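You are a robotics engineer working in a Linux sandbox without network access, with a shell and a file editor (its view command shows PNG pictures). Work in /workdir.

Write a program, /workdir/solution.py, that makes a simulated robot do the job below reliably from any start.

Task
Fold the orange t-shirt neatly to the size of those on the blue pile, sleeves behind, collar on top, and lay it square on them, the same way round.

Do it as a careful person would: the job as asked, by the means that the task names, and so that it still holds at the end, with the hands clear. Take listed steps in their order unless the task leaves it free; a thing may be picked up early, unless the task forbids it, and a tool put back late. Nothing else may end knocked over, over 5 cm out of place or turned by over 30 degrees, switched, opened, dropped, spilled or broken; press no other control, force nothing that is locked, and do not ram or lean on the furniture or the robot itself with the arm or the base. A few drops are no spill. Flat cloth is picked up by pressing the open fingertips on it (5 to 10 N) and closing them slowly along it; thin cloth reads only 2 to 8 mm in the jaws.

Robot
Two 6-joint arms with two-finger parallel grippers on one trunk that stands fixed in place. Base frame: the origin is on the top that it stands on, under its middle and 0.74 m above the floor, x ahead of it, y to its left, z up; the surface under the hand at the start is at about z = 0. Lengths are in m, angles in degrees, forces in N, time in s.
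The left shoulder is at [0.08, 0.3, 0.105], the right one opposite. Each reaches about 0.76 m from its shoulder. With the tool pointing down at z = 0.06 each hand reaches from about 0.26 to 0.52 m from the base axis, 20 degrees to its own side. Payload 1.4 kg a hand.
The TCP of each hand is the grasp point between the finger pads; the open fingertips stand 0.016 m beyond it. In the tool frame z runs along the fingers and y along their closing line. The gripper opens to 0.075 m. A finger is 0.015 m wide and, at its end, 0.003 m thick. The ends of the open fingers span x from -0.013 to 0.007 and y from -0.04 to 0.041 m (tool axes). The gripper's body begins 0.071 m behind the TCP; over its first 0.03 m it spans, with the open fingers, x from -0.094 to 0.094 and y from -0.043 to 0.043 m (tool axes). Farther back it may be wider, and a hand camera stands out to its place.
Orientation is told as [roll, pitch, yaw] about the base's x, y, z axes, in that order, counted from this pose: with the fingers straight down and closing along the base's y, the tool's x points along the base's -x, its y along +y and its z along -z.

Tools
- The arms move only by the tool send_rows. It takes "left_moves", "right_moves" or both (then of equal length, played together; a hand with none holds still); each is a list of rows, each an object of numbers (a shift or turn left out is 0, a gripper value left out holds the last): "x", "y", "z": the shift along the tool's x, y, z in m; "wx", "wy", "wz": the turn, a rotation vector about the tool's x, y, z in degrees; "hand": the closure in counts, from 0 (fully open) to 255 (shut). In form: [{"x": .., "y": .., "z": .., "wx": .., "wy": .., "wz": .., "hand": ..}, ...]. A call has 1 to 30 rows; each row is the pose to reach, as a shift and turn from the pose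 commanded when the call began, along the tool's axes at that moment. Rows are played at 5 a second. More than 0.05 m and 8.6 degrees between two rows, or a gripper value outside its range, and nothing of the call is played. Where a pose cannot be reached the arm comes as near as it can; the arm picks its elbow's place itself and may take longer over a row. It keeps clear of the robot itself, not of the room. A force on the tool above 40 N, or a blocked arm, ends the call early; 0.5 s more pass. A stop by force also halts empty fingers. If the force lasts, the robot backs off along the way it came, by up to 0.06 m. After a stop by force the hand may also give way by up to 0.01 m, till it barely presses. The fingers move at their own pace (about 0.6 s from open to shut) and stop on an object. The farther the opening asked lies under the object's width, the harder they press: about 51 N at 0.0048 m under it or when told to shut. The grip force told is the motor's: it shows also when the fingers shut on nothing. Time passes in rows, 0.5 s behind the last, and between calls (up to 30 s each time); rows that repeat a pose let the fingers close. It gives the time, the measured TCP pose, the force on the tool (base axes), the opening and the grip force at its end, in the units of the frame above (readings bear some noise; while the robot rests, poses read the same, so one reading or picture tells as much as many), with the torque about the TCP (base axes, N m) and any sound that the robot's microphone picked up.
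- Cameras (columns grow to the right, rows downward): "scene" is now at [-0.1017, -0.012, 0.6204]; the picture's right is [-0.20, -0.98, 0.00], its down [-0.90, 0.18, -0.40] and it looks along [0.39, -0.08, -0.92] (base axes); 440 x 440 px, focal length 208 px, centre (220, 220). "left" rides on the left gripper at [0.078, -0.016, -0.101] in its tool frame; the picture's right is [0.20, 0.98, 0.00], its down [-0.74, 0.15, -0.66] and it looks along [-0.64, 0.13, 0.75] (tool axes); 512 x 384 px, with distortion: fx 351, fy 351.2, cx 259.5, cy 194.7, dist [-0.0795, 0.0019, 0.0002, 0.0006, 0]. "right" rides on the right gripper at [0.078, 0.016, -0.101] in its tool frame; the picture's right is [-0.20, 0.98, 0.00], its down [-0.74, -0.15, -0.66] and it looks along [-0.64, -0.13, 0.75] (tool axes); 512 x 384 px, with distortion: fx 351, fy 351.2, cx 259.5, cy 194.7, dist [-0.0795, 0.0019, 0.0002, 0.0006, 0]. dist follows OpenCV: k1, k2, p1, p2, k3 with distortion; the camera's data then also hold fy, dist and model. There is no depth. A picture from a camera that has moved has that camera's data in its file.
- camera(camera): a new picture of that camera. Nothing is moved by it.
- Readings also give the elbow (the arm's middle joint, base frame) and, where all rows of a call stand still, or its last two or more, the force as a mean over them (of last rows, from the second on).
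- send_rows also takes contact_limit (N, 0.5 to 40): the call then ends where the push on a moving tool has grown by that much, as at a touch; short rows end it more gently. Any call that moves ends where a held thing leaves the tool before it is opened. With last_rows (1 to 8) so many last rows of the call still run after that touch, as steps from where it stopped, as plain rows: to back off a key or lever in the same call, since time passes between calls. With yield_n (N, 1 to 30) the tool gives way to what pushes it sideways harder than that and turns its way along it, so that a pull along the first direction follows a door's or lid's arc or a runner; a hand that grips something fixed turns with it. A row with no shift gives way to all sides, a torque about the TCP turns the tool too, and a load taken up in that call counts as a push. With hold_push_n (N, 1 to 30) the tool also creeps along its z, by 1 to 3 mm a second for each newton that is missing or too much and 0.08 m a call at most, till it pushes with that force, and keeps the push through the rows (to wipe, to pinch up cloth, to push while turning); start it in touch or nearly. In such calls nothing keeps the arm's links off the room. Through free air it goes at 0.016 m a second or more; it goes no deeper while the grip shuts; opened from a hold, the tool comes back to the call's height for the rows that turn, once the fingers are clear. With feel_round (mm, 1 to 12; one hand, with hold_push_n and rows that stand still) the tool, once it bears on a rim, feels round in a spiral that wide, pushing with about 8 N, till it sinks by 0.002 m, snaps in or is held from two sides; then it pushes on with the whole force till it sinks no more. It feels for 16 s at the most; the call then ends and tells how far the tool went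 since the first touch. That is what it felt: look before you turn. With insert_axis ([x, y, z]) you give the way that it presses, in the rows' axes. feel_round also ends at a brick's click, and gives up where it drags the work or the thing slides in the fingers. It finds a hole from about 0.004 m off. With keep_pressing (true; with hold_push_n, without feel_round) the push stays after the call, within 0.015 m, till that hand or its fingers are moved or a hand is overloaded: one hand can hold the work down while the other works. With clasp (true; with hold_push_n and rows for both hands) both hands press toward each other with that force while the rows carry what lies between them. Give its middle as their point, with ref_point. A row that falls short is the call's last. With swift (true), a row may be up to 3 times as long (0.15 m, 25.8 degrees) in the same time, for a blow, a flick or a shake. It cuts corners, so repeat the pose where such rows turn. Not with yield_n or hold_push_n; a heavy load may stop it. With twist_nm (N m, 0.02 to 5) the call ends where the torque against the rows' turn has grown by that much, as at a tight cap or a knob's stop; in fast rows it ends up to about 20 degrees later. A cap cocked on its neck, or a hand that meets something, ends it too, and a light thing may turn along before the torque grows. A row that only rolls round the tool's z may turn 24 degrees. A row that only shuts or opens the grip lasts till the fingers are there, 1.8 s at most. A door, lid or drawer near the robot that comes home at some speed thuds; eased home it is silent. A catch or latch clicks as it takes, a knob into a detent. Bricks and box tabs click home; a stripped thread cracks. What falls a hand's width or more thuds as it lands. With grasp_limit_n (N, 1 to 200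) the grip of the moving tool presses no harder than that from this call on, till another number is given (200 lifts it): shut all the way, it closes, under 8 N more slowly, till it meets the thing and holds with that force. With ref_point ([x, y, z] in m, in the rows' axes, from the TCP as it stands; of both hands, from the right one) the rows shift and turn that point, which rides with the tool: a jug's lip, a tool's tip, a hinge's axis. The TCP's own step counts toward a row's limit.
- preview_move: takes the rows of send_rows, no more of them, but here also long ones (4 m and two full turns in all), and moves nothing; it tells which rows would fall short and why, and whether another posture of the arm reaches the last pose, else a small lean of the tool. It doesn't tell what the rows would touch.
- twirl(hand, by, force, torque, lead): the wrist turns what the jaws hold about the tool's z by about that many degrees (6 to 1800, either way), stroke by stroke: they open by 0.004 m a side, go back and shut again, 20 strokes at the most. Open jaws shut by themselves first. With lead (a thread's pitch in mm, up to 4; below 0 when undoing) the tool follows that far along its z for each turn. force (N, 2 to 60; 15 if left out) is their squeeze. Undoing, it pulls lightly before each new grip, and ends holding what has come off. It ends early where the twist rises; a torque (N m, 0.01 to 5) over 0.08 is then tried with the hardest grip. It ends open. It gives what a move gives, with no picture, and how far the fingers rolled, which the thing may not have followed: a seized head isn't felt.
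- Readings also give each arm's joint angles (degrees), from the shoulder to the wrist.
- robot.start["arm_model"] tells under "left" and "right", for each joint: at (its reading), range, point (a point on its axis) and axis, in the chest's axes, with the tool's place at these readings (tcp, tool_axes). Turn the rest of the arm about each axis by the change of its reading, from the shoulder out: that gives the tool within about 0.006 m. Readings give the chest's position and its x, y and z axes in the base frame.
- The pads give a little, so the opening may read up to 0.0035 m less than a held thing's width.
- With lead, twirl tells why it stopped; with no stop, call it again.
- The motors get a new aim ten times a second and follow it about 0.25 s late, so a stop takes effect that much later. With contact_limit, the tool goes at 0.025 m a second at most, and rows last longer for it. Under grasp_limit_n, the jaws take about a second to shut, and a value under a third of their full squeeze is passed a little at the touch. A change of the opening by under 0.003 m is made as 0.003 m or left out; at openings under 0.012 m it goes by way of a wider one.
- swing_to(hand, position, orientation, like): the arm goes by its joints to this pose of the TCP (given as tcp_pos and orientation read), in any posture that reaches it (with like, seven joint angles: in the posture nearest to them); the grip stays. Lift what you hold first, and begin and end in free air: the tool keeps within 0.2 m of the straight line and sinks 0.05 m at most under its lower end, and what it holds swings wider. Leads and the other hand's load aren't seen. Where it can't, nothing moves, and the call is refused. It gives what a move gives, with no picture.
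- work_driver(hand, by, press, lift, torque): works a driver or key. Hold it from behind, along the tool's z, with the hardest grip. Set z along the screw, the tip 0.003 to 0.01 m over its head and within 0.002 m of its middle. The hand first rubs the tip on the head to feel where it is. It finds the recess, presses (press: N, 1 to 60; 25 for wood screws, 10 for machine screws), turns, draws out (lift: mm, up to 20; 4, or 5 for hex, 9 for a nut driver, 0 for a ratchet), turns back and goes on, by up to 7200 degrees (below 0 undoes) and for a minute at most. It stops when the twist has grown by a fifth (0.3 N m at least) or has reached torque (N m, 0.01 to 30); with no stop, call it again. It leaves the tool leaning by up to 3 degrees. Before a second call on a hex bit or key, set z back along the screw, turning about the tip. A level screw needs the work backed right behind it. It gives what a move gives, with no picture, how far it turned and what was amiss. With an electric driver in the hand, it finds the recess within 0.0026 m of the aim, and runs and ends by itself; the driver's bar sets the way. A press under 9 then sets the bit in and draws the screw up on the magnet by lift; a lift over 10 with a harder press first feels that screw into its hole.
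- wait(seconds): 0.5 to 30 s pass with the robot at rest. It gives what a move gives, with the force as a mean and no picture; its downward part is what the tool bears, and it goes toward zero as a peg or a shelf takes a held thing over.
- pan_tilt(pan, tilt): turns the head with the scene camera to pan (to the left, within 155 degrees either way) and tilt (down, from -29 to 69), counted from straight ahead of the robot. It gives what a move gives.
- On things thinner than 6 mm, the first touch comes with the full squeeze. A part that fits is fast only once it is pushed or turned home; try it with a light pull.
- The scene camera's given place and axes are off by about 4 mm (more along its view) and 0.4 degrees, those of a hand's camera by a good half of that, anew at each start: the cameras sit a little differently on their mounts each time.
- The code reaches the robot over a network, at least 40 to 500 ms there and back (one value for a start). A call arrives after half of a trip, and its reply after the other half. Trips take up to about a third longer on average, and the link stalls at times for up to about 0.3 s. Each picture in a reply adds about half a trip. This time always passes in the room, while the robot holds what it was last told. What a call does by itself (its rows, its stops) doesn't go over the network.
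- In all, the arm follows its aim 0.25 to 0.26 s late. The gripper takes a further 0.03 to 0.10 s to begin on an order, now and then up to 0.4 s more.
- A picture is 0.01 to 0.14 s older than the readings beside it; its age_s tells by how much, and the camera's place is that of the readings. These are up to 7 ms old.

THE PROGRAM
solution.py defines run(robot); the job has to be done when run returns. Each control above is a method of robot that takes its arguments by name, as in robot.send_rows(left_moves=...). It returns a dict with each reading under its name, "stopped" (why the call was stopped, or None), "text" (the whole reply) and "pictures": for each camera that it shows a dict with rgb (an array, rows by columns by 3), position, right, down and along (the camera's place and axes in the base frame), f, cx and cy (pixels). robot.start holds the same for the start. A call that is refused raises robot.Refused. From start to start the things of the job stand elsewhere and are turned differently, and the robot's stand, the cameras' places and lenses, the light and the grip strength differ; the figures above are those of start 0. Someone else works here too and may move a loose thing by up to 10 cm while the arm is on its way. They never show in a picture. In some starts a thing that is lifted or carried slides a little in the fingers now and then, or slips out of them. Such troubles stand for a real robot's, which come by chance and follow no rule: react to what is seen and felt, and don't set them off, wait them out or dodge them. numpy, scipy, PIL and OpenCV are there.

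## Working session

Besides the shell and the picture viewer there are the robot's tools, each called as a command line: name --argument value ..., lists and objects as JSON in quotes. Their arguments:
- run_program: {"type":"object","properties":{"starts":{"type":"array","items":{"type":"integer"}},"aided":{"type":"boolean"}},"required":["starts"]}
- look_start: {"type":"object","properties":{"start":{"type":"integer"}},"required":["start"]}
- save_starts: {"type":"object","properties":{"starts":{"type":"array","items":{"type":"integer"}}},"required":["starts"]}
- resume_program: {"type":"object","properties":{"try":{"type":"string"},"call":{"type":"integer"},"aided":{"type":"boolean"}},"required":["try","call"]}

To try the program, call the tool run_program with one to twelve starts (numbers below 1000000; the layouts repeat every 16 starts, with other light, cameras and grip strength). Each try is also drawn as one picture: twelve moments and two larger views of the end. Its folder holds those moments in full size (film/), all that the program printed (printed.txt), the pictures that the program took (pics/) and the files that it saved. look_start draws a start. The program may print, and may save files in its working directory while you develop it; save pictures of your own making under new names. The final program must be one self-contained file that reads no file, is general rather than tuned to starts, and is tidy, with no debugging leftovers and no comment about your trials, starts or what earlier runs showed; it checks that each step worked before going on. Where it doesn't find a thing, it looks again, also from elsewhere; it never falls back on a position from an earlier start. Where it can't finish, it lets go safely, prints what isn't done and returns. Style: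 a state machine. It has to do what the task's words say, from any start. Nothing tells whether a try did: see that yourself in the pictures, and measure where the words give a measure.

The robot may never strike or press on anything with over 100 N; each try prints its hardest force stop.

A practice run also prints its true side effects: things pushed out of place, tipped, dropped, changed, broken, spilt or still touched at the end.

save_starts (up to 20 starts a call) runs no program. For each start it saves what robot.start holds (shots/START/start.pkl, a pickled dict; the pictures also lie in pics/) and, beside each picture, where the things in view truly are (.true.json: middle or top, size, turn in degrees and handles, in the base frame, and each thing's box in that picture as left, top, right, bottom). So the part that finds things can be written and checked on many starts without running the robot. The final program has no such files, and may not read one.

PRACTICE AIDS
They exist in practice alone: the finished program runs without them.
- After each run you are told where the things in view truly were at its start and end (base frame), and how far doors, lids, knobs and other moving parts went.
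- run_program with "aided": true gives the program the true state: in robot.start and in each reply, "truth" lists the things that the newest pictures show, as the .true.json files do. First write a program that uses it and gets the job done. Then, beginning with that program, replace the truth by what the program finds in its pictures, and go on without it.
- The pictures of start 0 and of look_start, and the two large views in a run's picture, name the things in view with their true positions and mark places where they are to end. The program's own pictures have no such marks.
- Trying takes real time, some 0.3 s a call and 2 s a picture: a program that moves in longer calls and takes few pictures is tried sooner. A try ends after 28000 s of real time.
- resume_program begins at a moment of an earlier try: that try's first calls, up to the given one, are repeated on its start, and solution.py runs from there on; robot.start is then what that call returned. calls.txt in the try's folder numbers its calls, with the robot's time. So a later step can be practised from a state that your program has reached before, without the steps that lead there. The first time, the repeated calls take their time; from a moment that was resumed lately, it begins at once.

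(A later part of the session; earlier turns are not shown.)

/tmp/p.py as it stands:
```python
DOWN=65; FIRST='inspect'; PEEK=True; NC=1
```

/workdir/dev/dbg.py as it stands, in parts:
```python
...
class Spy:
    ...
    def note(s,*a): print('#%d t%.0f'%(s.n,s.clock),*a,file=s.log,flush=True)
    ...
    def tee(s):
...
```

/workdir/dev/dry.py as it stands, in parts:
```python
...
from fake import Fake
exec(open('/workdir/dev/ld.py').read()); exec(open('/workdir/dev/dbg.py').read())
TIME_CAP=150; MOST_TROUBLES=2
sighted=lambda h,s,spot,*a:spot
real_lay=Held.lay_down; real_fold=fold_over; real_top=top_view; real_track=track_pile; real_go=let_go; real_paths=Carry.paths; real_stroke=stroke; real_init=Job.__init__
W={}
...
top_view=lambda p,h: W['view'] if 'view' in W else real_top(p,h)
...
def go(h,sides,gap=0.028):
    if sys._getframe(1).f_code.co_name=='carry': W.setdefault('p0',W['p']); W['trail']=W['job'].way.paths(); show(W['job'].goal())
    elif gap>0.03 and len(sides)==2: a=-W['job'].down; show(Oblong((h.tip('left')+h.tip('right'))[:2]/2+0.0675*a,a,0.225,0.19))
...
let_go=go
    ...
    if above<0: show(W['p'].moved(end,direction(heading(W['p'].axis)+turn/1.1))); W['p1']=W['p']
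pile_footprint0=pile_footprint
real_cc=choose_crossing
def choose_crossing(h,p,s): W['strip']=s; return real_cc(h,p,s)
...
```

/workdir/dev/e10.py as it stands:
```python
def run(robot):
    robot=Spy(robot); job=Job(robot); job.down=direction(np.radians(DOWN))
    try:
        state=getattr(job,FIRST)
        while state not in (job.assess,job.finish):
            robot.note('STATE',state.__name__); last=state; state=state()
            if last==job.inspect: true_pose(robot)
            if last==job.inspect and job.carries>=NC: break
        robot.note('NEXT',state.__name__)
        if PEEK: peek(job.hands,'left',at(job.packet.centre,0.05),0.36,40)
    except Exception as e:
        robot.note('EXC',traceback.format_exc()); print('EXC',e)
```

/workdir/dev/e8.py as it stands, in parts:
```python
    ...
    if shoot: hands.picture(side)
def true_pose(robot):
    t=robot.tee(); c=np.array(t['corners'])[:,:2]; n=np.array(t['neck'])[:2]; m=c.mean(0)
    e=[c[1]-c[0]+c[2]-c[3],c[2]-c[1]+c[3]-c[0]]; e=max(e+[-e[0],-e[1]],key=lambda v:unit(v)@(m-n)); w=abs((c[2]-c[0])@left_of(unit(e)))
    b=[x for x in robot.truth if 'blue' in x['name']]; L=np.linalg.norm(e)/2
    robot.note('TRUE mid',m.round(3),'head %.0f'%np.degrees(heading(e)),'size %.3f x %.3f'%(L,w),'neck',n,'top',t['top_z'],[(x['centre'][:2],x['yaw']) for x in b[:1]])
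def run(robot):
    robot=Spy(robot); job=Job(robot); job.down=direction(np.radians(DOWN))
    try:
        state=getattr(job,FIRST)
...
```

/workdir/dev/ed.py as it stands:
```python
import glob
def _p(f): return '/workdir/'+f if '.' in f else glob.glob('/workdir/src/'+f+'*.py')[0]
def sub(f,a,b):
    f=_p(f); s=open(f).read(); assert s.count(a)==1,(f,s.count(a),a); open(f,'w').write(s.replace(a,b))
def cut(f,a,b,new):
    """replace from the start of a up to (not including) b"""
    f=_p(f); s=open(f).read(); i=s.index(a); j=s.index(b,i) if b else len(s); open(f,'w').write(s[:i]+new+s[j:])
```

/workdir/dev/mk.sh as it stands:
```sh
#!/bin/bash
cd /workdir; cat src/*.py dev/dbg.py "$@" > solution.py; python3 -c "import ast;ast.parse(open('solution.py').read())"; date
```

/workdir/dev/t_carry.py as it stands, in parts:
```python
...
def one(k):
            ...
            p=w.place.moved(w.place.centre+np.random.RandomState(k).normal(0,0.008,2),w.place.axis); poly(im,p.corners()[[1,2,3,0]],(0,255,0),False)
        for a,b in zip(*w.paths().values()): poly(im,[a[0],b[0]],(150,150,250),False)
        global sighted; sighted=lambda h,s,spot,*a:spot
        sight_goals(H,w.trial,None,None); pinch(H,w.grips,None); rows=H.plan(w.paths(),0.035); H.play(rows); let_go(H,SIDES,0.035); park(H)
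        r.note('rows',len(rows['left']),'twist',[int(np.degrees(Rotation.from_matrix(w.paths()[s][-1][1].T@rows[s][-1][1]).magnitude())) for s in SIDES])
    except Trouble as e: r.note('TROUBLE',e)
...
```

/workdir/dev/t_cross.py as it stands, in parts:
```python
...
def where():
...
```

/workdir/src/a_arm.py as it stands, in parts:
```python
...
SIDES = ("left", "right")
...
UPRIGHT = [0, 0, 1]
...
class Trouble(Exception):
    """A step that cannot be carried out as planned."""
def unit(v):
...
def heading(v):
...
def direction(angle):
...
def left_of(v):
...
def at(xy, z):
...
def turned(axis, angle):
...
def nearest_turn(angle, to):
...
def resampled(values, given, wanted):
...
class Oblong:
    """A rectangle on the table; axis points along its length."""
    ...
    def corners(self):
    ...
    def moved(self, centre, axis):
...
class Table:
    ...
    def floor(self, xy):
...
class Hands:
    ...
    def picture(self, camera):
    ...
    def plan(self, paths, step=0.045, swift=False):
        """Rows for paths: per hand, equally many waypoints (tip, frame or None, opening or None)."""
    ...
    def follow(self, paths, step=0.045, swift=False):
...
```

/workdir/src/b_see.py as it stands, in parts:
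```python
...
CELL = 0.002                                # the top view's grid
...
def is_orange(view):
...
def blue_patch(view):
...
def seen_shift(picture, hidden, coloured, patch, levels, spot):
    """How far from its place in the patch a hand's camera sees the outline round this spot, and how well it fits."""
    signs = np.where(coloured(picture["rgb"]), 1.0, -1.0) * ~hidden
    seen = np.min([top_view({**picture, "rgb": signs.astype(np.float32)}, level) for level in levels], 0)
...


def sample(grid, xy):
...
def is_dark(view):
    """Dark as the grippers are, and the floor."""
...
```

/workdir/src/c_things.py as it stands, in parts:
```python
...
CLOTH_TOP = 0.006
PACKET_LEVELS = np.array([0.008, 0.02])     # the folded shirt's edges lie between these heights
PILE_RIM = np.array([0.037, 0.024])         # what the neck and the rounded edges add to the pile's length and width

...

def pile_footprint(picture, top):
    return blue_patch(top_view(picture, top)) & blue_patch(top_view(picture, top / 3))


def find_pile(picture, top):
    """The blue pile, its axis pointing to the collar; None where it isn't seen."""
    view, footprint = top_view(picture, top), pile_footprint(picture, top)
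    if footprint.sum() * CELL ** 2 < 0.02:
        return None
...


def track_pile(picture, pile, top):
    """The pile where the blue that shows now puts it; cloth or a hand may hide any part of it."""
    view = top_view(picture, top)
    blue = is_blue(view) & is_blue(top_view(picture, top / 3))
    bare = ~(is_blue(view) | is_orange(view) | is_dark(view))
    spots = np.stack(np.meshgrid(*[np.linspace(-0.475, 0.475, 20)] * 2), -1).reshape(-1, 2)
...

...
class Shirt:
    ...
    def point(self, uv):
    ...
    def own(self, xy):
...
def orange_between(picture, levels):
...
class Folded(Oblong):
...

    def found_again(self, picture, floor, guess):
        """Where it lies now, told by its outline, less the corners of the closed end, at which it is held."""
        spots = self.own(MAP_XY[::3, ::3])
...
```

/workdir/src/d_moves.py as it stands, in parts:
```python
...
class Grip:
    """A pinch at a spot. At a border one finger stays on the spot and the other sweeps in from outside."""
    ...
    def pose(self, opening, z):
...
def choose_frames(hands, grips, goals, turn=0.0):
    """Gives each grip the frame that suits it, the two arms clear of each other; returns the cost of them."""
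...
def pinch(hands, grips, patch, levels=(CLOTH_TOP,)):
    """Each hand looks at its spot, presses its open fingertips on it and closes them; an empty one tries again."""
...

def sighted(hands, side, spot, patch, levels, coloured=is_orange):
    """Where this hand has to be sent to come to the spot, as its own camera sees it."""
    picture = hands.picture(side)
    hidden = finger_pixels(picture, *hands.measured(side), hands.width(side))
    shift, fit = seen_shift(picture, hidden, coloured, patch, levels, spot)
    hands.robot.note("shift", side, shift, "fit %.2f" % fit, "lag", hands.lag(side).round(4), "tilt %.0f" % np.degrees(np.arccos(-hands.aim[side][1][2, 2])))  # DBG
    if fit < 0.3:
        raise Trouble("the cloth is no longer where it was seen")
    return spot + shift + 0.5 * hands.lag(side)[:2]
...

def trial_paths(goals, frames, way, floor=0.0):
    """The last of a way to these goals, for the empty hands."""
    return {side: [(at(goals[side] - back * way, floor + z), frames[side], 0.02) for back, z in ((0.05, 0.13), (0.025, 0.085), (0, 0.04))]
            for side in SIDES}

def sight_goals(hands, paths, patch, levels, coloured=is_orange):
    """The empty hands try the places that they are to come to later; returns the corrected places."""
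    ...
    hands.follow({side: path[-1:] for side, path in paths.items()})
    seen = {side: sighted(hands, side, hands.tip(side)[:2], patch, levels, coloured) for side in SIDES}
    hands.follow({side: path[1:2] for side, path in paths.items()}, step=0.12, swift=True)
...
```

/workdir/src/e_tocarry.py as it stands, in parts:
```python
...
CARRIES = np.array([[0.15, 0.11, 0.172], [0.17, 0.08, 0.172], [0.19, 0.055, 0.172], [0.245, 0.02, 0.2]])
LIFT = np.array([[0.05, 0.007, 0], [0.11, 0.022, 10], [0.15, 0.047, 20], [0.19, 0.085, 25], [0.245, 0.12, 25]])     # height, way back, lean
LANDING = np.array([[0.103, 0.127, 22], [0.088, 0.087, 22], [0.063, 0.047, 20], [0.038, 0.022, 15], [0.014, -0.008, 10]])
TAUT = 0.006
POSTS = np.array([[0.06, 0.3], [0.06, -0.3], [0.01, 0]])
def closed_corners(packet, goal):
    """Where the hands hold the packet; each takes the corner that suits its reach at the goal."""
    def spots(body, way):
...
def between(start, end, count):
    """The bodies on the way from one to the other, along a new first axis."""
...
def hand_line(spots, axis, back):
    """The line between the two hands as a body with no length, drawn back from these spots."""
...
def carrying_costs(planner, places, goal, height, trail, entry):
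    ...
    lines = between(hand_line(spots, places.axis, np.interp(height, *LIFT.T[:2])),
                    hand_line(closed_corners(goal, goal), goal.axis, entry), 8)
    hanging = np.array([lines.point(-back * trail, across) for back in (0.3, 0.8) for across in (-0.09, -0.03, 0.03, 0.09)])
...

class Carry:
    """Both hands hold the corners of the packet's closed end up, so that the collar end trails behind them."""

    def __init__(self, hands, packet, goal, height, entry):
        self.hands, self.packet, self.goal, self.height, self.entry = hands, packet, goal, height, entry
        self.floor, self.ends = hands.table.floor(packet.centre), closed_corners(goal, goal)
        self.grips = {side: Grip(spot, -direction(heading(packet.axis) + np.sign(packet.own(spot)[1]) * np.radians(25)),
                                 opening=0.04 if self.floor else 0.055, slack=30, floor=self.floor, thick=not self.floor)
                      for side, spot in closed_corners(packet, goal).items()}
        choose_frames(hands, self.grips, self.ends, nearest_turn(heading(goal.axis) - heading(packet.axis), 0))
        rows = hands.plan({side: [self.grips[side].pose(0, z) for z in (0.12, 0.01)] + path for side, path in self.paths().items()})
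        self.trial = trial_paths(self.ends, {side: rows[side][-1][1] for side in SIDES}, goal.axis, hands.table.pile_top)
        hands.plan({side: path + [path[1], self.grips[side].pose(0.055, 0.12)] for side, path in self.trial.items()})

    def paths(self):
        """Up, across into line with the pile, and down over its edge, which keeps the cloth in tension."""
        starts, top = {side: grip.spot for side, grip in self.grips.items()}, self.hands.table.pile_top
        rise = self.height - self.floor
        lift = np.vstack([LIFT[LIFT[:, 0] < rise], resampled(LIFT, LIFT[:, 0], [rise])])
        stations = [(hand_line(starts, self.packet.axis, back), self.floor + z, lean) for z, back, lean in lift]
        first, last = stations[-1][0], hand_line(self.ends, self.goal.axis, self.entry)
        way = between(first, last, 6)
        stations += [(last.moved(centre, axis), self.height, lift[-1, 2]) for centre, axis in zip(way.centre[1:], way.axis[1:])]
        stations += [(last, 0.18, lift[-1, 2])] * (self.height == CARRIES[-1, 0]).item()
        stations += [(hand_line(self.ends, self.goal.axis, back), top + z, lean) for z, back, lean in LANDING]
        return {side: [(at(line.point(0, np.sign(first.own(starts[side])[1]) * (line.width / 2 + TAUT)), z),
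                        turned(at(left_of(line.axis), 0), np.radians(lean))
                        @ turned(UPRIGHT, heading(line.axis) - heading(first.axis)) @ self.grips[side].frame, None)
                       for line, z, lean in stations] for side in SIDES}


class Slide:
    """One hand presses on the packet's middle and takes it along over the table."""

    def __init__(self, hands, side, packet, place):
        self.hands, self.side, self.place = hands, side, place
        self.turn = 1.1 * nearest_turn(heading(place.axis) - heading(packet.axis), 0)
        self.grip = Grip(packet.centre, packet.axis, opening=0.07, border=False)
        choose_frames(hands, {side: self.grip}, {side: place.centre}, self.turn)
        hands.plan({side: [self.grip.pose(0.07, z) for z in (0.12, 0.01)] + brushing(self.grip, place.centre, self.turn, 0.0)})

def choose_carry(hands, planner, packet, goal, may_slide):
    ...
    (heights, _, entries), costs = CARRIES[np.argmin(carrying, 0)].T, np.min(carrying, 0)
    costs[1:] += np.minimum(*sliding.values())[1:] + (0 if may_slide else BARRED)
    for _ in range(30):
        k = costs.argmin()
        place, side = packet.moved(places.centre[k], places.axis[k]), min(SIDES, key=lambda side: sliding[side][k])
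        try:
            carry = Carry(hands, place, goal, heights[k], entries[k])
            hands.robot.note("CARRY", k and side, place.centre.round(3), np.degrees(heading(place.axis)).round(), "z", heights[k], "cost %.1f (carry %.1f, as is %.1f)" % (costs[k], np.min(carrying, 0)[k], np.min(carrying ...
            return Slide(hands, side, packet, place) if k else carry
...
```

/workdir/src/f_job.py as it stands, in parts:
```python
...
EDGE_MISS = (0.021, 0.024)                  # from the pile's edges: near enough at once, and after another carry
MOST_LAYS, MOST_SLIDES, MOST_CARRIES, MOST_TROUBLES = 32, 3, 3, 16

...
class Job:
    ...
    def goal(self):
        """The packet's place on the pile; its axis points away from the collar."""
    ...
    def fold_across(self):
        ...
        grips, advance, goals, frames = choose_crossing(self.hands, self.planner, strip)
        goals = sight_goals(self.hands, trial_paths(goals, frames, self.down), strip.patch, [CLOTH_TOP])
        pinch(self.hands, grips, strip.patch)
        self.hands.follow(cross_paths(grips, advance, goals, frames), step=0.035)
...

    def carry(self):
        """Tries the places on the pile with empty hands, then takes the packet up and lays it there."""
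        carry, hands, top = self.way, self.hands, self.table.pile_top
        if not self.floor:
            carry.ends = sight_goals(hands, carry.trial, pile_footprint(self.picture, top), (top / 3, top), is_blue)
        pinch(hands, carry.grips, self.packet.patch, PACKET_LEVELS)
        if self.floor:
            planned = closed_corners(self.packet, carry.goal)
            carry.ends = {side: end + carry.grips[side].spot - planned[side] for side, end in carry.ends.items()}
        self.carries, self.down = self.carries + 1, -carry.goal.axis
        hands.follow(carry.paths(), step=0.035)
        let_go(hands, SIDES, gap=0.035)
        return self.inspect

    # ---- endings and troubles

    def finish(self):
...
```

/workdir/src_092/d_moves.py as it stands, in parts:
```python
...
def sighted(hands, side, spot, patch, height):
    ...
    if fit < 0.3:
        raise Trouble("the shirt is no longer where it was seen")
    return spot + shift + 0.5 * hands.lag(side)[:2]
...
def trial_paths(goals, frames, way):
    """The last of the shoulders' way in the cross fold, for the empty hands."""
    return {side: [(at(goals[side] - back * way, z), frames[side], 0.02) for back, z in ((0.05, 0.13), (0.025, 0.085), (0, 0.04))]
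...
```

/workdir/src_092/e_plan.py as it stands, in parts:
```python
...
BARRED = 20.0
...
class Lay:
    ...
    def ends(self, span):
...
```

```bash
cd /workdir; python3 - <<'E'
exec(open('dev/ed.py').read())
cut('c_things','\n    def found_again',None,'''

def band_shift(evidence, middle, way, size):
    """How far from this middle a band of that size has to be shifted along way to cover the most evidence."""
    shifts, count = np.arange(-20, 21) * CELL, round(size / CELL)
    along, across = np.meshgrid((np.arange(count + 40) - (count + 39) / 2) * CELL, np.linspace(-0.02, 0.02, 11))
    profile = sample(evidence, middle + along[..., None] * way + across[..., None] * left_of(way)).mean(0)
    scores = np.convolve(profile, np.ones(count), "valid") - 100 * np.abs(shifts)
    return np.average(shifts, weights=np.exp(scores - scores.max()))


def seen_on_pile(picture, goal, top):
    """Where the packet lies that should be at this goal; the hands that hold it may hide some of its edges."""
    evidence = np.where(orange_between(picture, top + PACKET_LEVELS), 1, is_dark(top_view(picture, top + PACKET_LEVELS.mean())) - 1)
    rear, front = (band_shift(evidence, goal.point(along, 0), left_of(goal.axis), goal.width - 0.01) for along in (-0.05, 0.03))
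    ahead = band_shift(evidence, goal.point(0.005, (rear + front) / 2), goal.axis, goal.length - 0.01)
    return goal.moved(goal.point(ahead, (rear + front) / 2), goal.axis + (front - rear) / 0.08 * left_of(goal.axis))
''')
sub('c_things','''def pile_footprint(picture, top):
    return blue_patch(top_view(picture, top)) & blue_patch(top_view(picture, top / 3))


''','')
sub('c_things','    view, footprint = top_view(picture, top), pile_footprint(picture, top)\n','    view = top_view(picture, top)\n    footprint = blue_patch(view) & blue_patch(top_view(picture, top / 3))\n')
sub('dev/dry.py','pile_footprint0=pile_footprint\n','seen_on_pile=lambda p,g,t:g.moved(g.point(-0.012,0.008),g.axis+0.04*left_of(g.axis))\n')
sub('b_see','hidden, coloured, patch','hidden, patch'); sub('b_see','coloured(picture','is_orange(picture')
sub('d_moves','patch, levels, coloured=is_orange):\n    """Where','patch, levels):\n    """Where'); sub('d_moves','hidden, coloured, patch','hidden, patch')
sub('d_moves','paths, patch, levels, coloured=is_orange)','paths, patch)'); sub('d_moves','patch, levels, coloured) for','patch, [CLOTH_TOP]) for')
sub('d_moves','way, floor=0.0):','way):'); sub('d_moves','floor + z), frames','z), frames'); sub('d_moves',"The last of a way to these goals, for the empty hands.","The last of the shoulders' way in the cross fold, for the empty hands.")
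sub('f_job','strip.patch, [CLOTH_TOP])','strip.patch)')
sub('d_moves','"the cloth is no longer where it was seen"','"the shirt is no longer where it was seen"')
cut('e_tocarry','LANDING =','TAUT','''LANDING = np.array([[0.103, 0.11, 22], [0.088, 0.07, 22], [0.063, 0.038, 20], [0.038, 0.018, 15], [0.014, 0, 10]])
HOP = np.array([[0.05, 0.015, 15], [0.1, 0.04, 20], [0.05, 0.018, 15], [0.014, 0, 10]])
SHORT = 0.018                               # the packet is landed this short of its place, as it can only be drawn forward
''')
cut('e_tocarry','class Carry','class Slide','''class Carry:
    """Both hands hold the corners of the packet's closed end up, so that the collar end trails behind them."""

    def __init__(self, hands, packet, goal, height, entry):
        self.hands, self.packet, self.goal, self.height, self.entry = hands, packet, goal, height, entry
        self.floor, self.spots = hands.table.floor(packet.centre), closed_corners(packet, goal)
        self.signs = {side: np.sign(packet.own(spot)[1]) for side, spot in self.spots.items()}
        self.grips = {side: Grip(spot, -direction(heading(packet.axis) + self.signs[side] * np.radians(25)),
                                 opening=0.04 if self.floor else 0.055, slack=30, floor=self.floor, thick=not self.floor)
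                      for side, spot in self.spots.items()}
        self.ends = closed_corners(goal.moved(goal.point(-SHORT, 0), goal.axis), goal)
        choose_frames(hands, self.grips, self.ends, nearest_turn(heading(goal.axis) - heading(packet.axis), 0))
        hands.plan({side: [self.grips[side].pose(0, z) for z in (0.12, 0.01)] + path
                    for side, path in self._paths(self._way() + self._on_pile([[0.014, -SHORT, 10]])).items()})

    def _line(self, back):
        return hand_line({side: grip.spot for side, grip in self.grips.items()}, self.packet.axis, back)

    def _on_pile(self, rows):
        return [(hand_line(self.ends, self.goal.axis, back), self.hands.table.pile_top + z, lean) for z, back, lean in rows]

    def _way(self):
        rise = self.height - self.floor
        lift = np.vstack([LIFT[LIFT[:, 0] < rise], resampled(LIFT, LIFT[:, 0], [rise])])
        stations = [(self._line(back), self.floor + z, lean) for z, back, lean in lift]
        last, lean = hand_line(self.ends, self.goal.axis, self.entry - SHORT), lift[-1, 2]
        way = between(stations[-1][0], last, 6)
        stations += [(last.moved(centre, axis), self.height, lean) for centre, axis in zip(way.centre[1:], way.axis[1:])]
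        return stations + [(last, 0.18, lean)] * int(self.height == CARRIES[-1, 0]) + self._on_pile(LANDING)

    def _paths(self, stations):
        """A station gives the hands' line, its height, and how far the fingertips lean toward the collar."""
        first = heading(self._line(0).axis)
        return {side: [(at(line.point(0, self.signs[side] * (line.width / 2 + TAUT)), z),
                        turned(at(left_of(line.axis), 0), np.radians(lean)) @ turned(UPRIGHT, heading(line.axis) - first) @ grip.frame, None)
                       for line, z, lean in stations] for side, grip in self.grips.items()}

    def _go(self, stations):
        self.hands.follow(self._paths(stations), step=0.035)
        if not all(map(self.hands.holds, SIDES)):
            raise Trouble("the shirt slipped out of the fingers")

    def bring(self):
        """Up, across into line with the pile, and down over its edge, which keeps the cloth in tension."""
        self.ends = {side: end + self.grips[side].spot - self.spots[side] for side, end in self.ends.items()}
        self._go(self._way())

    def adjust(self, seen):
        """Takes most of the packet's weight and lays it down again, moved from where it is seen toward the goal."""
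        ahead, aside = self.goal.own(seen.centre)
        turn = np.clip(0.7 * nearest_turn(heading(self.goal.axis) - heading(seen.axis), 0), -0.1, 0.1)
        wanted = seen.moved(self.goal.point(max(ahead, 0), 0), direction(heading(seen.axis) + turn))
        self.ends = {side: wanted.point(*seen.own(end)) for side, end in self.ends.items()}
        self._go(self._on_pile(HOP))


''')
sub('e_tocarry',' + [p[-1][1] for p in carry.trial.values()]','')
cut('f_job','    def carry(self)','    # ---- endings','''    def carry(self):
        """Carries the packet onto the pile, and sets it right there, as the scene camera sees it, before it lets go."""
        carry = self.way
        pinch(self.hands, carry.grips, self.packet.patch, PACKET_LEVELS)
        self.carries, self.down = self.carries + 1, -carry.goal.axis
        carry.bring()
        for _ in range(MOST_ADJUSTMENTS):
            seen = seen_on_pile(self.hands.picture("scene"), carry.goal, self.table.pile_top)
            self.robot.note("SEEN", carry.goal.own(seen.centre).round(3), "%.0f" % np.degrees(nearest_turn(heading(seen.axis) - heading(carry.goal.axis), 0))); true_pose(self.robot)  # DBG
            if np.abs(seen.corners() - carry.goal.corners()).max() < 0.009:
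                break
            carry.adjust(seen)
        let_go(self.hands, SIDES, gap=0.035)
        return self.inspect

''')
sub('f_job','MOST_CARRIES, MOST_TROUBLES = 32, 3, 3, 16','MOST_CARRIES, MOST_ADJUSTMENTS, MOST_TROUBLES = 32, 3, 3, 3, 16')
sub('e_tocarry','''    costs[1:] += np.minimum(*sliding.values())[1:] + (0 if may_slide else BARRED)
    for _ in range(30):
        k = costs.argmin()
''','''    costs[1:] += np.minimum(*sliding.values())[1:] + (0 if may_slide else np.inf)
    for _ in range(30 if may_slide else 1):
        k = costs.argmin()
''')
s=open('dev/e8.py').read(); a=s.index('def true_pose'); b=s.index('def run(')
open('dev/dbg.py','a').write('''def true_pose(robot):
    t=robot.tee()
    if not t or 'corners' not in t: return
    c=np.array(t['corners'])[:,:2]; n=np.array(t['neck'])[:2]; m=c.mean(0)
    e=[c[1]-c[0]+c[2]-c[3],c[2]-c[1]+c[3]-c[0]]; e=max(e+[-e[0],-e[1]],key=lambda v:unit(v)@(m-n)); w=abs((c[2]-c[0])@left_of(unit(e)))
    b=max([x for x in robot.start['truth']+robot.truth if 'blue' in x['name']][::-1],key=lambda x:x['centre'][2]>0.02); ax=direction(np.radians(b['yaw']+90)); ax*=np.sign(ax@e); P=Oblong(b['centre'][:2],ax,0.229,0.189)
    robot.note('TRUE mid',P.own(m).round(3),'turn %.0f'%np.degrees(nearest_turn(heading(e)-heading(ax),0)),'size %.3f x %.3f'%(np.linalg.norm(e)/2,w),'neck',P.own(n).round(3),'top',t['top_z'],'pile',b['centre'][:2],b['yaw'])
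''')
open('dev/e8.py','w').write(s[:a]+s[b:])
E
echo "DOWN=142; FIRST='inspect'; PEEK=True; NC=1" > /tmp/p.py; dev/mk.sh dev/e8.py dev/e10.py /tmp/p.py; cat runs/093_start33/calls.txt | sed -n '134,140p' | cut -c1-100;  python3 dev/dry1.py 1 0.235 0.066 -22 | tail -3
```

```text
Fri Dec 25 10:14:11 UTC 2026
134 264.0 s send_rows
135 268.6 s send_rows
136 270.2 s send_rows
137 270.3 s camera
138 275.7 s send_rows
139 276.8 s send_rows
140 276.9 s camera

EXC 'NoneType' object has no attribute '__name__'
clock 1.1
```

```bash
cd /workdir; echo "DOWN=157; FIRST='inspect'; PEEK=True; NC=1" > /tmp/p.py; dev/mk.sh dev/e8.py dev/e10.py /tmp/p.py; sed -i 's/        sight_goals(H,w.trial,None,None); pinch(H,w.grips,None); rows=H.plan(w.paths(),0.035); H.play(rows); let_go/        pinch(H,w.grips,None); P_=w._paths(w._way()); rows=H.plan(P_,0.035); w.bring(); w.adjust(g.moved(g.point(-0.015,0.01),g.axis+0.06*left_of(g.axis))); let_go/; s/w.paths()\[s\]/P_[s]/; s/zip(\*w.paths().values())/zip(*w._paths(w._way()).values())/' dev/t_carry.py; sed -i "s/W\['job'\].way.paths()/W['job'].way._paths(W['job'].way._way())/; s/real_paths=Carry.paths; //" dev/dry.py; python3 dev/t_carry.py 1 11
```

```text
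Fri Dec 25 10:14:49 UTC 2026
11 cpu 5 CARRY 0 [ 0.277 -0.066] 123.0 z 0.15 cost 1.4 (carry 1.4, as is 1.4) tilts [21, 13] tries 0
    rows 32 twist [88, 50]
1 cpu 7 CARRY left [0.26 0.1 ] -39.0 z 0.15 cost 2.4 (carry 0.7, as is 23.9) tilts [15, 21] tries 0
    CARRY 0 [0.273 0.095] -39.0 z 0.15 cost 0.7 (carry 0.7, as is 0.7) tilts [19, 15] tries 0
    rows 26 twist [31, 9]
```

resume_program --try "089_start33" --call 137 --aided true

```text
start 33: the program ran to its end; ended at 298 s after 20 calls; force stops 0; side effects: none; picture: runs/094_start33/film.png
truly, at the start (base frame, m): orange t-shirt middle [0.357, 0.169, 0.028], its own corners (two of the hem, then the upper outer ends) [[0.418, 0.147, 0.002], [0.396, 0.236, 0.002], [0.367, 0.265, 0.001], [0.395, 0.084, 0.001]], the middle of its top edge [0.258, 0.197, 0.002], 20% lying open; folded blue t-shirt middle [0.404, -0.183, 0.031], turned 81.0 degrees; folded blue t-shirt middle [0.394, -0.181, 0.01], turned 78.0 degrees
truly, at the end (base frame, m): orange t-shirt middle [0.424, -0.191, 0.051], its own corners (two of the hem, then the upper outer ends) [[0.336, -0.26, 0.055], [0.342, -0.151, 0.051], [0.391, -0.196, 0.046], [0.367, -0.188, 0.05]], the middle of its top edge [0.306, -0.166, 0.043], 31% lying open; folded blue t-shirt middle [0.404, -0.183, 0.031], turned 81.0 degrees; folded blue t-shirt middle [0.394, -0.181, 0.01], turned 78.0 degrees
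```

```bash
cd /workdir; grep -v '^  [0-9]' runs/094_start33/log.txt | grep -v "no carry" | cut -c1-220 | head -30; python3 dev/zz.py 094_start33 10 280
```

```text
#0 t0 STATE inspect
#5 t249 pile [ 0.406 -0.184] 171.0 0.22016696235613284 0.19107996256787246 0.5720000000000001 {'left': np.float64(0.5), 'right': np.float64(0.366)} {'left': np.float64(0.61), 'right': np.float64(0.476)}
#5 t249 PACKET 0.220 x 0.203 fill 0.97 over 0.009 print True miss 0.246 off [-0.212  0.22 ] turn -12
#5 t249 CARRY 0 [0.231 0.067] -21.0 z 0.15 cost 0.5 (carry 0.5, as is 0.5) tilts [31, 9] tries 0
#5 t249 TRUE mid [-0.207  0.219] turn -16 size 0.202 x 0.185 neck [-0.315  0.265] top 0.034 pile [0.404, -0.183] 81.0
#5 t249 STATE carry
#8 t275 shift left [-0.004  0.002] fit 0.88 lag [ 0.0001 -0.002  -0.0023] tilt 31
#9 t275 shift right [-0.004 -0.006] fit 0.88 lag [0.0005 0.003  0.    ] tilt 10
#10 t277 touch {'left': ([-0.0019, 0.0015, -0.0146], 7.9), 'right': ([-0.0005, -0.0, -0.012], 8.8)}
#11 t280 held {'left': 0.0048, 'right': 0.005}
#13 t286 SEEN [-0.033 -0.004] -1
#13 t286 TRUE mid [-0.028 -0.003] turn 5 size 0.178 x 0.190 neck [-0.136  0.003] top 0.082 pile [0.404, -0.183] 81.0
#15 t289 SEEN [ 0.004 -0.001] 0
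#15 t289 TRUE mid [0.011 0.002] turn 8 size 0.176 x 0.190 neck [-0.1    0.002] top 0.088 pile [0.404, -0.183] 81.0
#16 t291 STATE inspect
#18 t292 PACKET 0.228 x 0.210 fill 0.96 over 0.006 print True miss 0.024 off [ 0.013 -0.001] turn 4
#18 t292 CARRY 0 [ 0.419 -0.187] -5.0 z 0.245 cost 84.9 (carry 84.9, as is 84.9) tilts [38, 11] tries 0
#18 t292 TRUE mid [ 0.019 -0.004] turn 4 size 0.189 x 0.201 neck [-0.099  0.001] top 0.073 pile [0.404, -0.183] 81.0
#18 t292 NEXT carry
```

View /tmp/a.png

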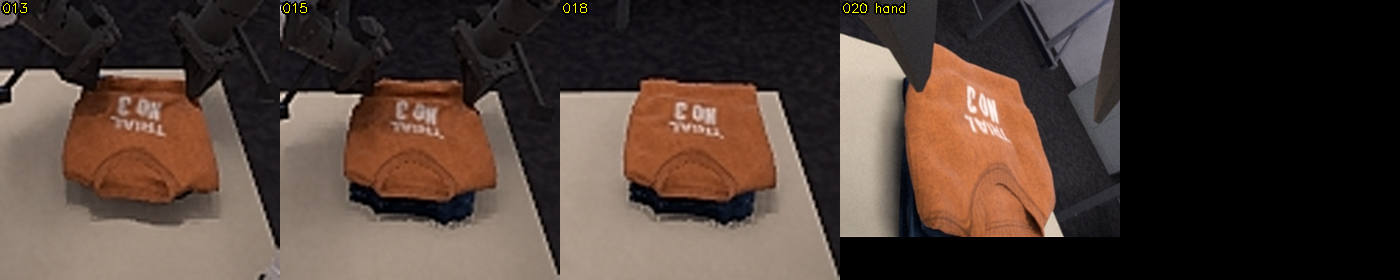

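```bash
cd /workdir; python3 - <<'E'
exec(open('dev/ed.py').read())
cut('e_tocarry','LANDING =','TAUT','''LANDING = np.array([[0.103, 0.127, 22], [0.088, 0.09, 22], [0.063, 0.052, 20], [0.038, 0.026, 15], [0.014, 0.003, 10]])
HOP = np.array([[0.05, 0.015, 15], [0.1, 0.04, 20], [0.05, 0.021, 15], [0.014, 0.003, 10]])
''')
sub('e_tocarry','closed_corners(goal.moved(goal.point(-SHORT, 0), goal.axis), goal)','closed_corners(goal, goal)')
sub('e_tocarry','self._way() + self._on_pile([[0.014, -SHORT, 10]])','self._way()')
sub('e_tocarry','self.entry - SHORT','self.entry')
sub('e_tocarry','TAUT = 0.006','TAUT = 0.014')
sub('c_things','goal.point(0.005, (rear + front) / 2), goal.axis, goal.length - 0.01)','goal.point(-HELD_SHORTER / 2, (rear + front) / 2), goal.axis, goal.length - HELD_SHORTER - 0.01)')
sub('c_things','PILE_RIM =','HELD_SHORTER = 0.012                        # the closed end springs out by this much when it is let go\nPILE_RIM =')
sub('f_job','carry.goal.corners()).max() < 0.009','carry.goal.corners()).max() < 0.012')
E
dev/mk.sh dev/e8.py dev/e10.py /tmp/p.py
```

```text
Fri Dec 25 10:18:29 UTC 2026
```

resume_program --try "089_start33" --call 137 --aided true

```text
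start 33: the program ran to its end; ended at 284 s after 18 calls; force stops 0; side effects: none; picture: runs/095_start33/film.png
truly, at the start (base frame, m): orange t-shirt middle [0.357, 0.169, 0.028], its own corners (two of the hem, then the upper outer ends) [[0.418, 0.147, 0.002], [0.396, 0.236, 0.002], [0.367, 0.265, 0.001], [0.395, 0.084, 0.001]], the middle of its top edge [0.258, 0.197, 0.002], 20% lying open; folded blue t-shirt middle [0.404, -0.183, 0.031], turned 81.0 degrees; folded blue t-shirt middle [0.394, -0.181, 0.01], turned 78.0 degrees
truly, at the end (base frame, m): orange t-shirt middle [0.399, -0.192, 0.052], its own corners (two of the hem, then the upper outer ends) [[0.308, -0.24, 0.05], [0.317, -0.144, 0.051], [0.369, -0.207, 0.046], [0.346, -0.178, 0.055]], the middle of its top edge [0.287, -0.166, 0.04], 30% lying open; folded blue t-shirt middle [0.404, -0.183, 0.031], turned 81.0 degrees; folded blue t-shirt middle [0.394, -0.181, 0.01], turned 78.0 degrees
```

```bash
cd /workdir; grep -v '^  [0-9]' runs/095_start33/log.txt | grep -v "no carry" | cut -c1-220 | tail -n +7; python3 dev/zz.py 095_start33 10 280
```

```text
#8 t266 shift left [-0.004  0.002] fit 0.88 lag [ 0.0003 -0.003  -0.0024] tilt 31
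#9 t266 shift right [-0.004 -0.006] fit 0.88 lag [0.0009 0.0021 0.0006] tilt 10
#10 t268 touch {'left': ([-0.0023, 0.0012, -0.0147], 7.7), 'right': ([-0.0008, 0.0, -0.0118], 9.4)}
#11 t272 held {'left': 0.005, 'right': 0.005}
#13 t277 SEEN [-0.    -0.006] 2
#13 t277 TRUE mid [-0.012 -0.004] turn 6 size 0.180 x 0.193 neck [-0.118 -0.002] top 0.081 pile [0.404, -0.183] 81.0
#14 t279 STATE inspect
#16 t281 PACKET 0.227 x 0.202 fill 0.97 over 0.005 print True miss 0.018 off [-0.01  -0.008] turn 2
#16 t281 TRUE mid [-0.006 -0.01 ] turn 3 size 0.191 x 0.199 neck [-0.118 -0.002] top 0.071 pile [0.404, -0.183] 81.0
#16 t281 NEXT finish
```

View /tmp/a.png

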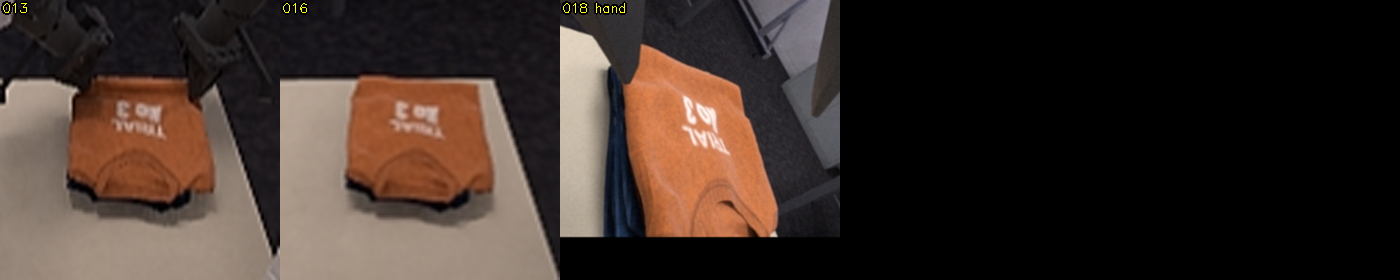

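```bash
cd /workdir; sed -i 's/HELD_SHORTER = 0.012 /HELD_SHORTER = 0.006 /' src/c_things.py; cat dev/sheet.py dev/big.py dev/dig.sh; ls runs | grep ^082; python3 dev/sheet.py 082 t 155 48 49 50 51 52 54
```

```text
import sys,glob,cv2,numpy as np,re
# sheet.py RUN pattern width starts... : one row per start
run,pat,w=sys.argv[1],sys.argv[2],int(sys.argv[3]); starts=sys.argv[4:] or sorted((d.split('start')[-1] for d in glob.glob(f'/workdir/runs/{run}_*')),key=int)
cols=1760//w; cells=[]
for s in starts:
    fs=[f for f in sorted(glob.glob(f'/workdir/runs/{run}_*start{s}/t*.jpg')) if re.search(pat,f.split('/')[-1])]
    row=[]
    for f in fs:
        im=cv2.imread(f); h=int(w*0.72); k=min(w/im.shape[1],h/im.shape[0]); im=cv2.resize(im,None,fx=k,fy=k,interpolation=cv2.INTER_AREA if k<1 else cv2.INTER_CUBIC)[:h,:w]
        c=np.zeros((h,w,3),np.uint8); c[:im.shape[0],:im.shape[1]]=im
        t=f's{s} '+f.split('/')[-1][1:-4]; cv2.putText(c,t,(2,12),0,0.45,(0,0,0),3); cv2.putText(c,t,(2,12),0,0.45,(0,255,255),1); row.append(c)
    cells.append(row)
n=max(map(len,cells)); blank=np.zeros((int(w*0.72),w,3),np.uint8)
if n<=cols//2 or n==1:
    flat=[c for r in cells for c in r+[blank]*(n-len(r))]; cols=cols//n*n
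else:
    cols=min(cols,n); flat=[c for r in cells for c in r+[blank]*(-len(r)%cols)]
flat+=[blank]*(-len(flat)%cols)
cv2.imwrite('/tmp/a.png',np.vstack([np.hstack(flat[i:i+cols]) for i in range(0,len(flat),cols)]))
import sys,glob,cv2,numpy as np
# big.py W run:start:callprefix ...  : saved top views, larger
W=int(sys.argv[1]); ims=[]
for a in sys.argv[2:]:
    r,s,*ns=a.split(':')
    for n in ns:
        f=sorted(glob.glob(f'/workdir/runs/{r}_start{s}/t{int(n):03d}_*.jpg'))[-1]; im=cv2.imread(f)
        m=(im[...,2].astype(int)-im[...,0]>70); ys,xs=np.nonzero(m); cx,cy=int(np.median(xs)),int(np.median(ys))
        im=cv2.getRectSubPix(im,(310,260),(float(cx),float(cy))); im=cv2.resize(im,(W,W*26//31),interpolation=cv2.INTER_CUBIC)
        t=f's{s} '+f.split('/')[-1][1:-4]; cv2.putText(im,t,(2,12),0,0.45,(0,0,0),3); cv2.putText(im,t,(2,12),0,0.45,(0,255,255),1); ims.append(im)
c=min(len(ims),1780//W); ims+=[ims[0]*0]*(-len(ims)%c)
cv2.imwrite('/tmp/a.png',np.vstack([np.hstack(ims[i:i+c]) for i in range(0,len(ims),c)]))
#!/bin/bash
# dig.sh RUN START [from] : log digest
grep -hE "^#|STOP" /workdir/runs/$1_*start$2/log.txt | sed -E 's/np.float[0-9]+//g; s/([0-9]\.[0-9]{4})[0-9]+/\1/g' | grep -v "STATE assess\|holds {}\|corners" | awk -v f=${3:-0} -v t=${4:-9999} '{n=$1; sub("#","",n); if (n+0>=f && n+0<=t) print}' | cut -c1-230
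082_start48
082_start49
082_start50
082_start51
082_start52
082_start54
082_start56
082_start57
082_start58
082_start59
082_start61
082_start63
```

View /tmp/a.png

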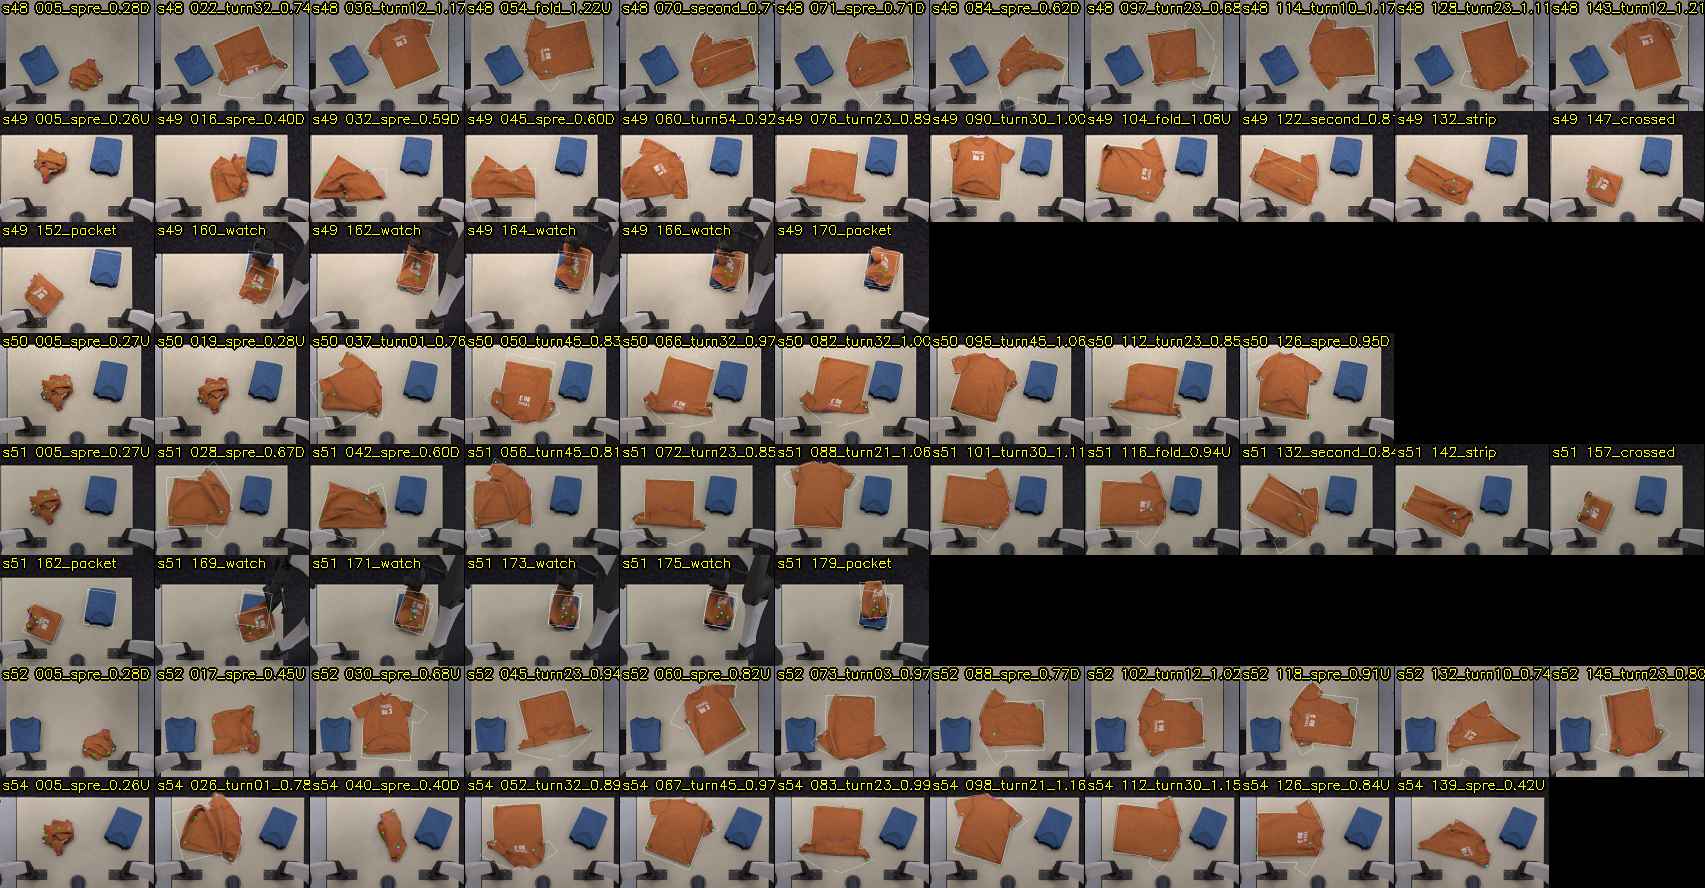

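```bash
cd /workdir; python3 dev/sheet.py 082 t 146 56 57 58 59 61 63; cp /tmp/a.png /tmp/b.png; python3 dev/big.py 350 082:50:95:126 082:52:60:73:88:118 082:54:67:126 082:48:54:70; for s in 50 52 54; do dev/dig.sh 082 $s | grep -E "FIT|holds|TROUB" | cut -c1-150 | tail -n 14; echo; done
```

```text
#37 t98 holds {(0, 1): 5.5, (1, 0): 27.0, (4, 5): 5.5, (5, 4): 47.3}
#50 t124 FIT 0.83 up 1 exp 1 [1.0, 1.0, 0.0, 0.18, 0.29, 0.12] hem 0.00
#50 t124 holds {(0, 1): 8.8, (1, 0): 32.4, (4, 5): 8.2, (5, 4): 32.7}
#66 t152 FIT 0.97 up 1 exp 1 [0.27, 0.0, 1.0, 1.0, 0.88, 0.31] hem 1.00
#66 t152 holds {(4, 5): 8.7, (5, 4): 42.6, (2, 3): 43.1, (3, 2): 4.4}
#78 t179 TROUBLE the fingers keep closing on nothing
#82 t184 FIT 1.00 up 1 exp 1 [0.36, 0.0, 1.0, 0.94, 0.94, 0.19] hem 1.00
#82 t184 holds {(4, 5): 8.6, (5, 4): 36.9, (2, 3): 39.6, (3, 2): 4.4}
#95 t212 FIT 1.06 up 0 exp 1 [1.0, 0.18, 0.35, 1.0, 1.0, 0.12] hem 1.00
#95 t212 holds {(4, 5): 5.7, (5, 4): 48.4, (2, 3): 46.7, (3, 2): 8.1, (0, 3): 44.2, (3, 0): 23.5}
#112 t241 FIT 0.85 up 0 exp 1 [0.0, 0.0, 0.53, 1.0, 0.18, 0.56] hem 1.00
#112 t241 holds {(4, 5): 43.7, (5, 4): 7.1, (2, 3): 3.3, (3, 2): 32.6}
#126 t270 FIT 0.95 up 0 exp 1 [0.55, 1.0, 0.88, 0.18, 0.0, 1.0] hem 0.46
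#138 t293 TROUBLE the fingers keep closing on nothing

#30 t76 FIT 0.68 up 1 exp 0 [0.73, 1.0, 0.18, 0.18, 0.0, 1.0] hem 0.00
#45 t102 FIT 0.94 up 0 exp 0 [0.0, 0.0, 1.0, 0.82, 0.53, 0.44] hem 1.00
#45 t102 holds {(4, 5): 30.1, (5, 4): 3.6, (2, 3): 2.4, (3, 2): 28.1}
#60 t127 FIT 0.82 up 1 exp 1 [1.0, 0.18, 0.41, 0.35, 0.88, 0.0] hem 0.24
#73 t152 FIT 0.97 up 0 exp 0 [1.0, 0.73, 0.18, 0.71, 1.0, 0.12] hem 0.95
#73 t152 holds {(4, 5): 50.9, (5, 4): 24.0, (0, 3): 3.4, (3, 0): 5.2}
#88 t178 FIT 0.77 up 0 exp 1 [0.45, 1.0, 0.06, 0.29, 0.0, 1.0] hem 0.89
#102 t203 FIT 1.02 up 1 exp 0 [1.0, 1.0, 0.35, 0.0, 1.0, 0.19] hem 0.76
#102 t203 holds {(0, 1): 5.0, (1, 0): 4.7, (4, 5): 5.4, (5, 4): 5.2, (1, 2): 1.1, (2, 1): 29.3}
#118 t228 FIT 0.91 up 1 exp 1 [1.0, 0.64, 1.0, 0.0, 0.53, 0.0] hem 0.70
#132 t252 FIT 0.74 up 1 exp 0 [1.0, 0.91, 0.0, 0.82, 1.0, 0.0] hem 0.16
#132 t252 holds {(0, 1): 26.4, (1, 0): 3.7}
#145 t277 FIT 0.80 up 0 exp 1 [1.0, 1.0, 0.35, 1.0, 0.0, 0.0] hem 1.00
#145 t277 holds {(0, 1): 30.9, (1, 0): 7.0, (2, 3): 3.0, (3, 2): 28.5}

#40 t93 FIT 0.40 up 0 exp 0 [1.0, 0.09, 0.0, 0.0, 1.0, 0.0] hem 0.00
#52 t119 FIT 0.89 up 1 exp 0 [0.0, 0.91, 1.0, 0.82, 0.06, 0.0] hem 1.00
#52 t119 holds {(2, 3): 46.8, (3, 2): 4.2}
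#67 t145 FIT 0.97 up 0 exp 1 [0.82, 1.0, 0.35, 0.35, 1.0, 0.0] hem 0.08
#67 t145 holds {(4, 5): 4.6, (5, 4): 47.5}
#83 t170 FIT 0.99 up 0 exp 1 [0.0, 0.0, 1.0, 1.0, 0.59, 0.38] hem 1.00
#83 t170 holds {(4, 5): 42.7, (5, 4): 6.5, (2, 3): 2.5, (3, 2): 48.2}
#98 t196 FIT 1.16 up 0 exp 1 [1.0, 1.0, 1.0, 0.35, 1.0, 0.25] hem 0.92
#98 t196 holds {(0, 1): 5.8, (1, 0): 48.2, (4, 5): 5.1, (5, 4): 48.4, (2, 3): 33.9, (3, 2): 7.0, (0, 3): 31.7, (3, 0): 23.9, (1, 2): 25.0, (2, 1): 2.7
#112 t222 FIT 1.15 up 0 exp 1 [1.0, 1.0, 1.0, 0.88, 1.0, 0.0] hem 1.00
#112 t222 holds {(0, 1): 6.2, (1, 0): 3.9, (2, 3): 25.5, (3, 2): 8.1, (0, 3): 48.5, (3, 0): 1.1, (1, 2): 29.2, (2, 1): 5.6}
#126 t247 FIT 0.84 up 1 exp 1 [0.45, 0.36, 0.94, 0.29, 0.0, 1.0] hem 0.97
#126 t247 holds {(2, 3): 28.0, (3, 2): 27.7}
#139 t272 FIT 0.42 up 1 exp 0 [0.55, 0.0, 0.24, 0.0, 0.12, 0.0] hem 0.00
```

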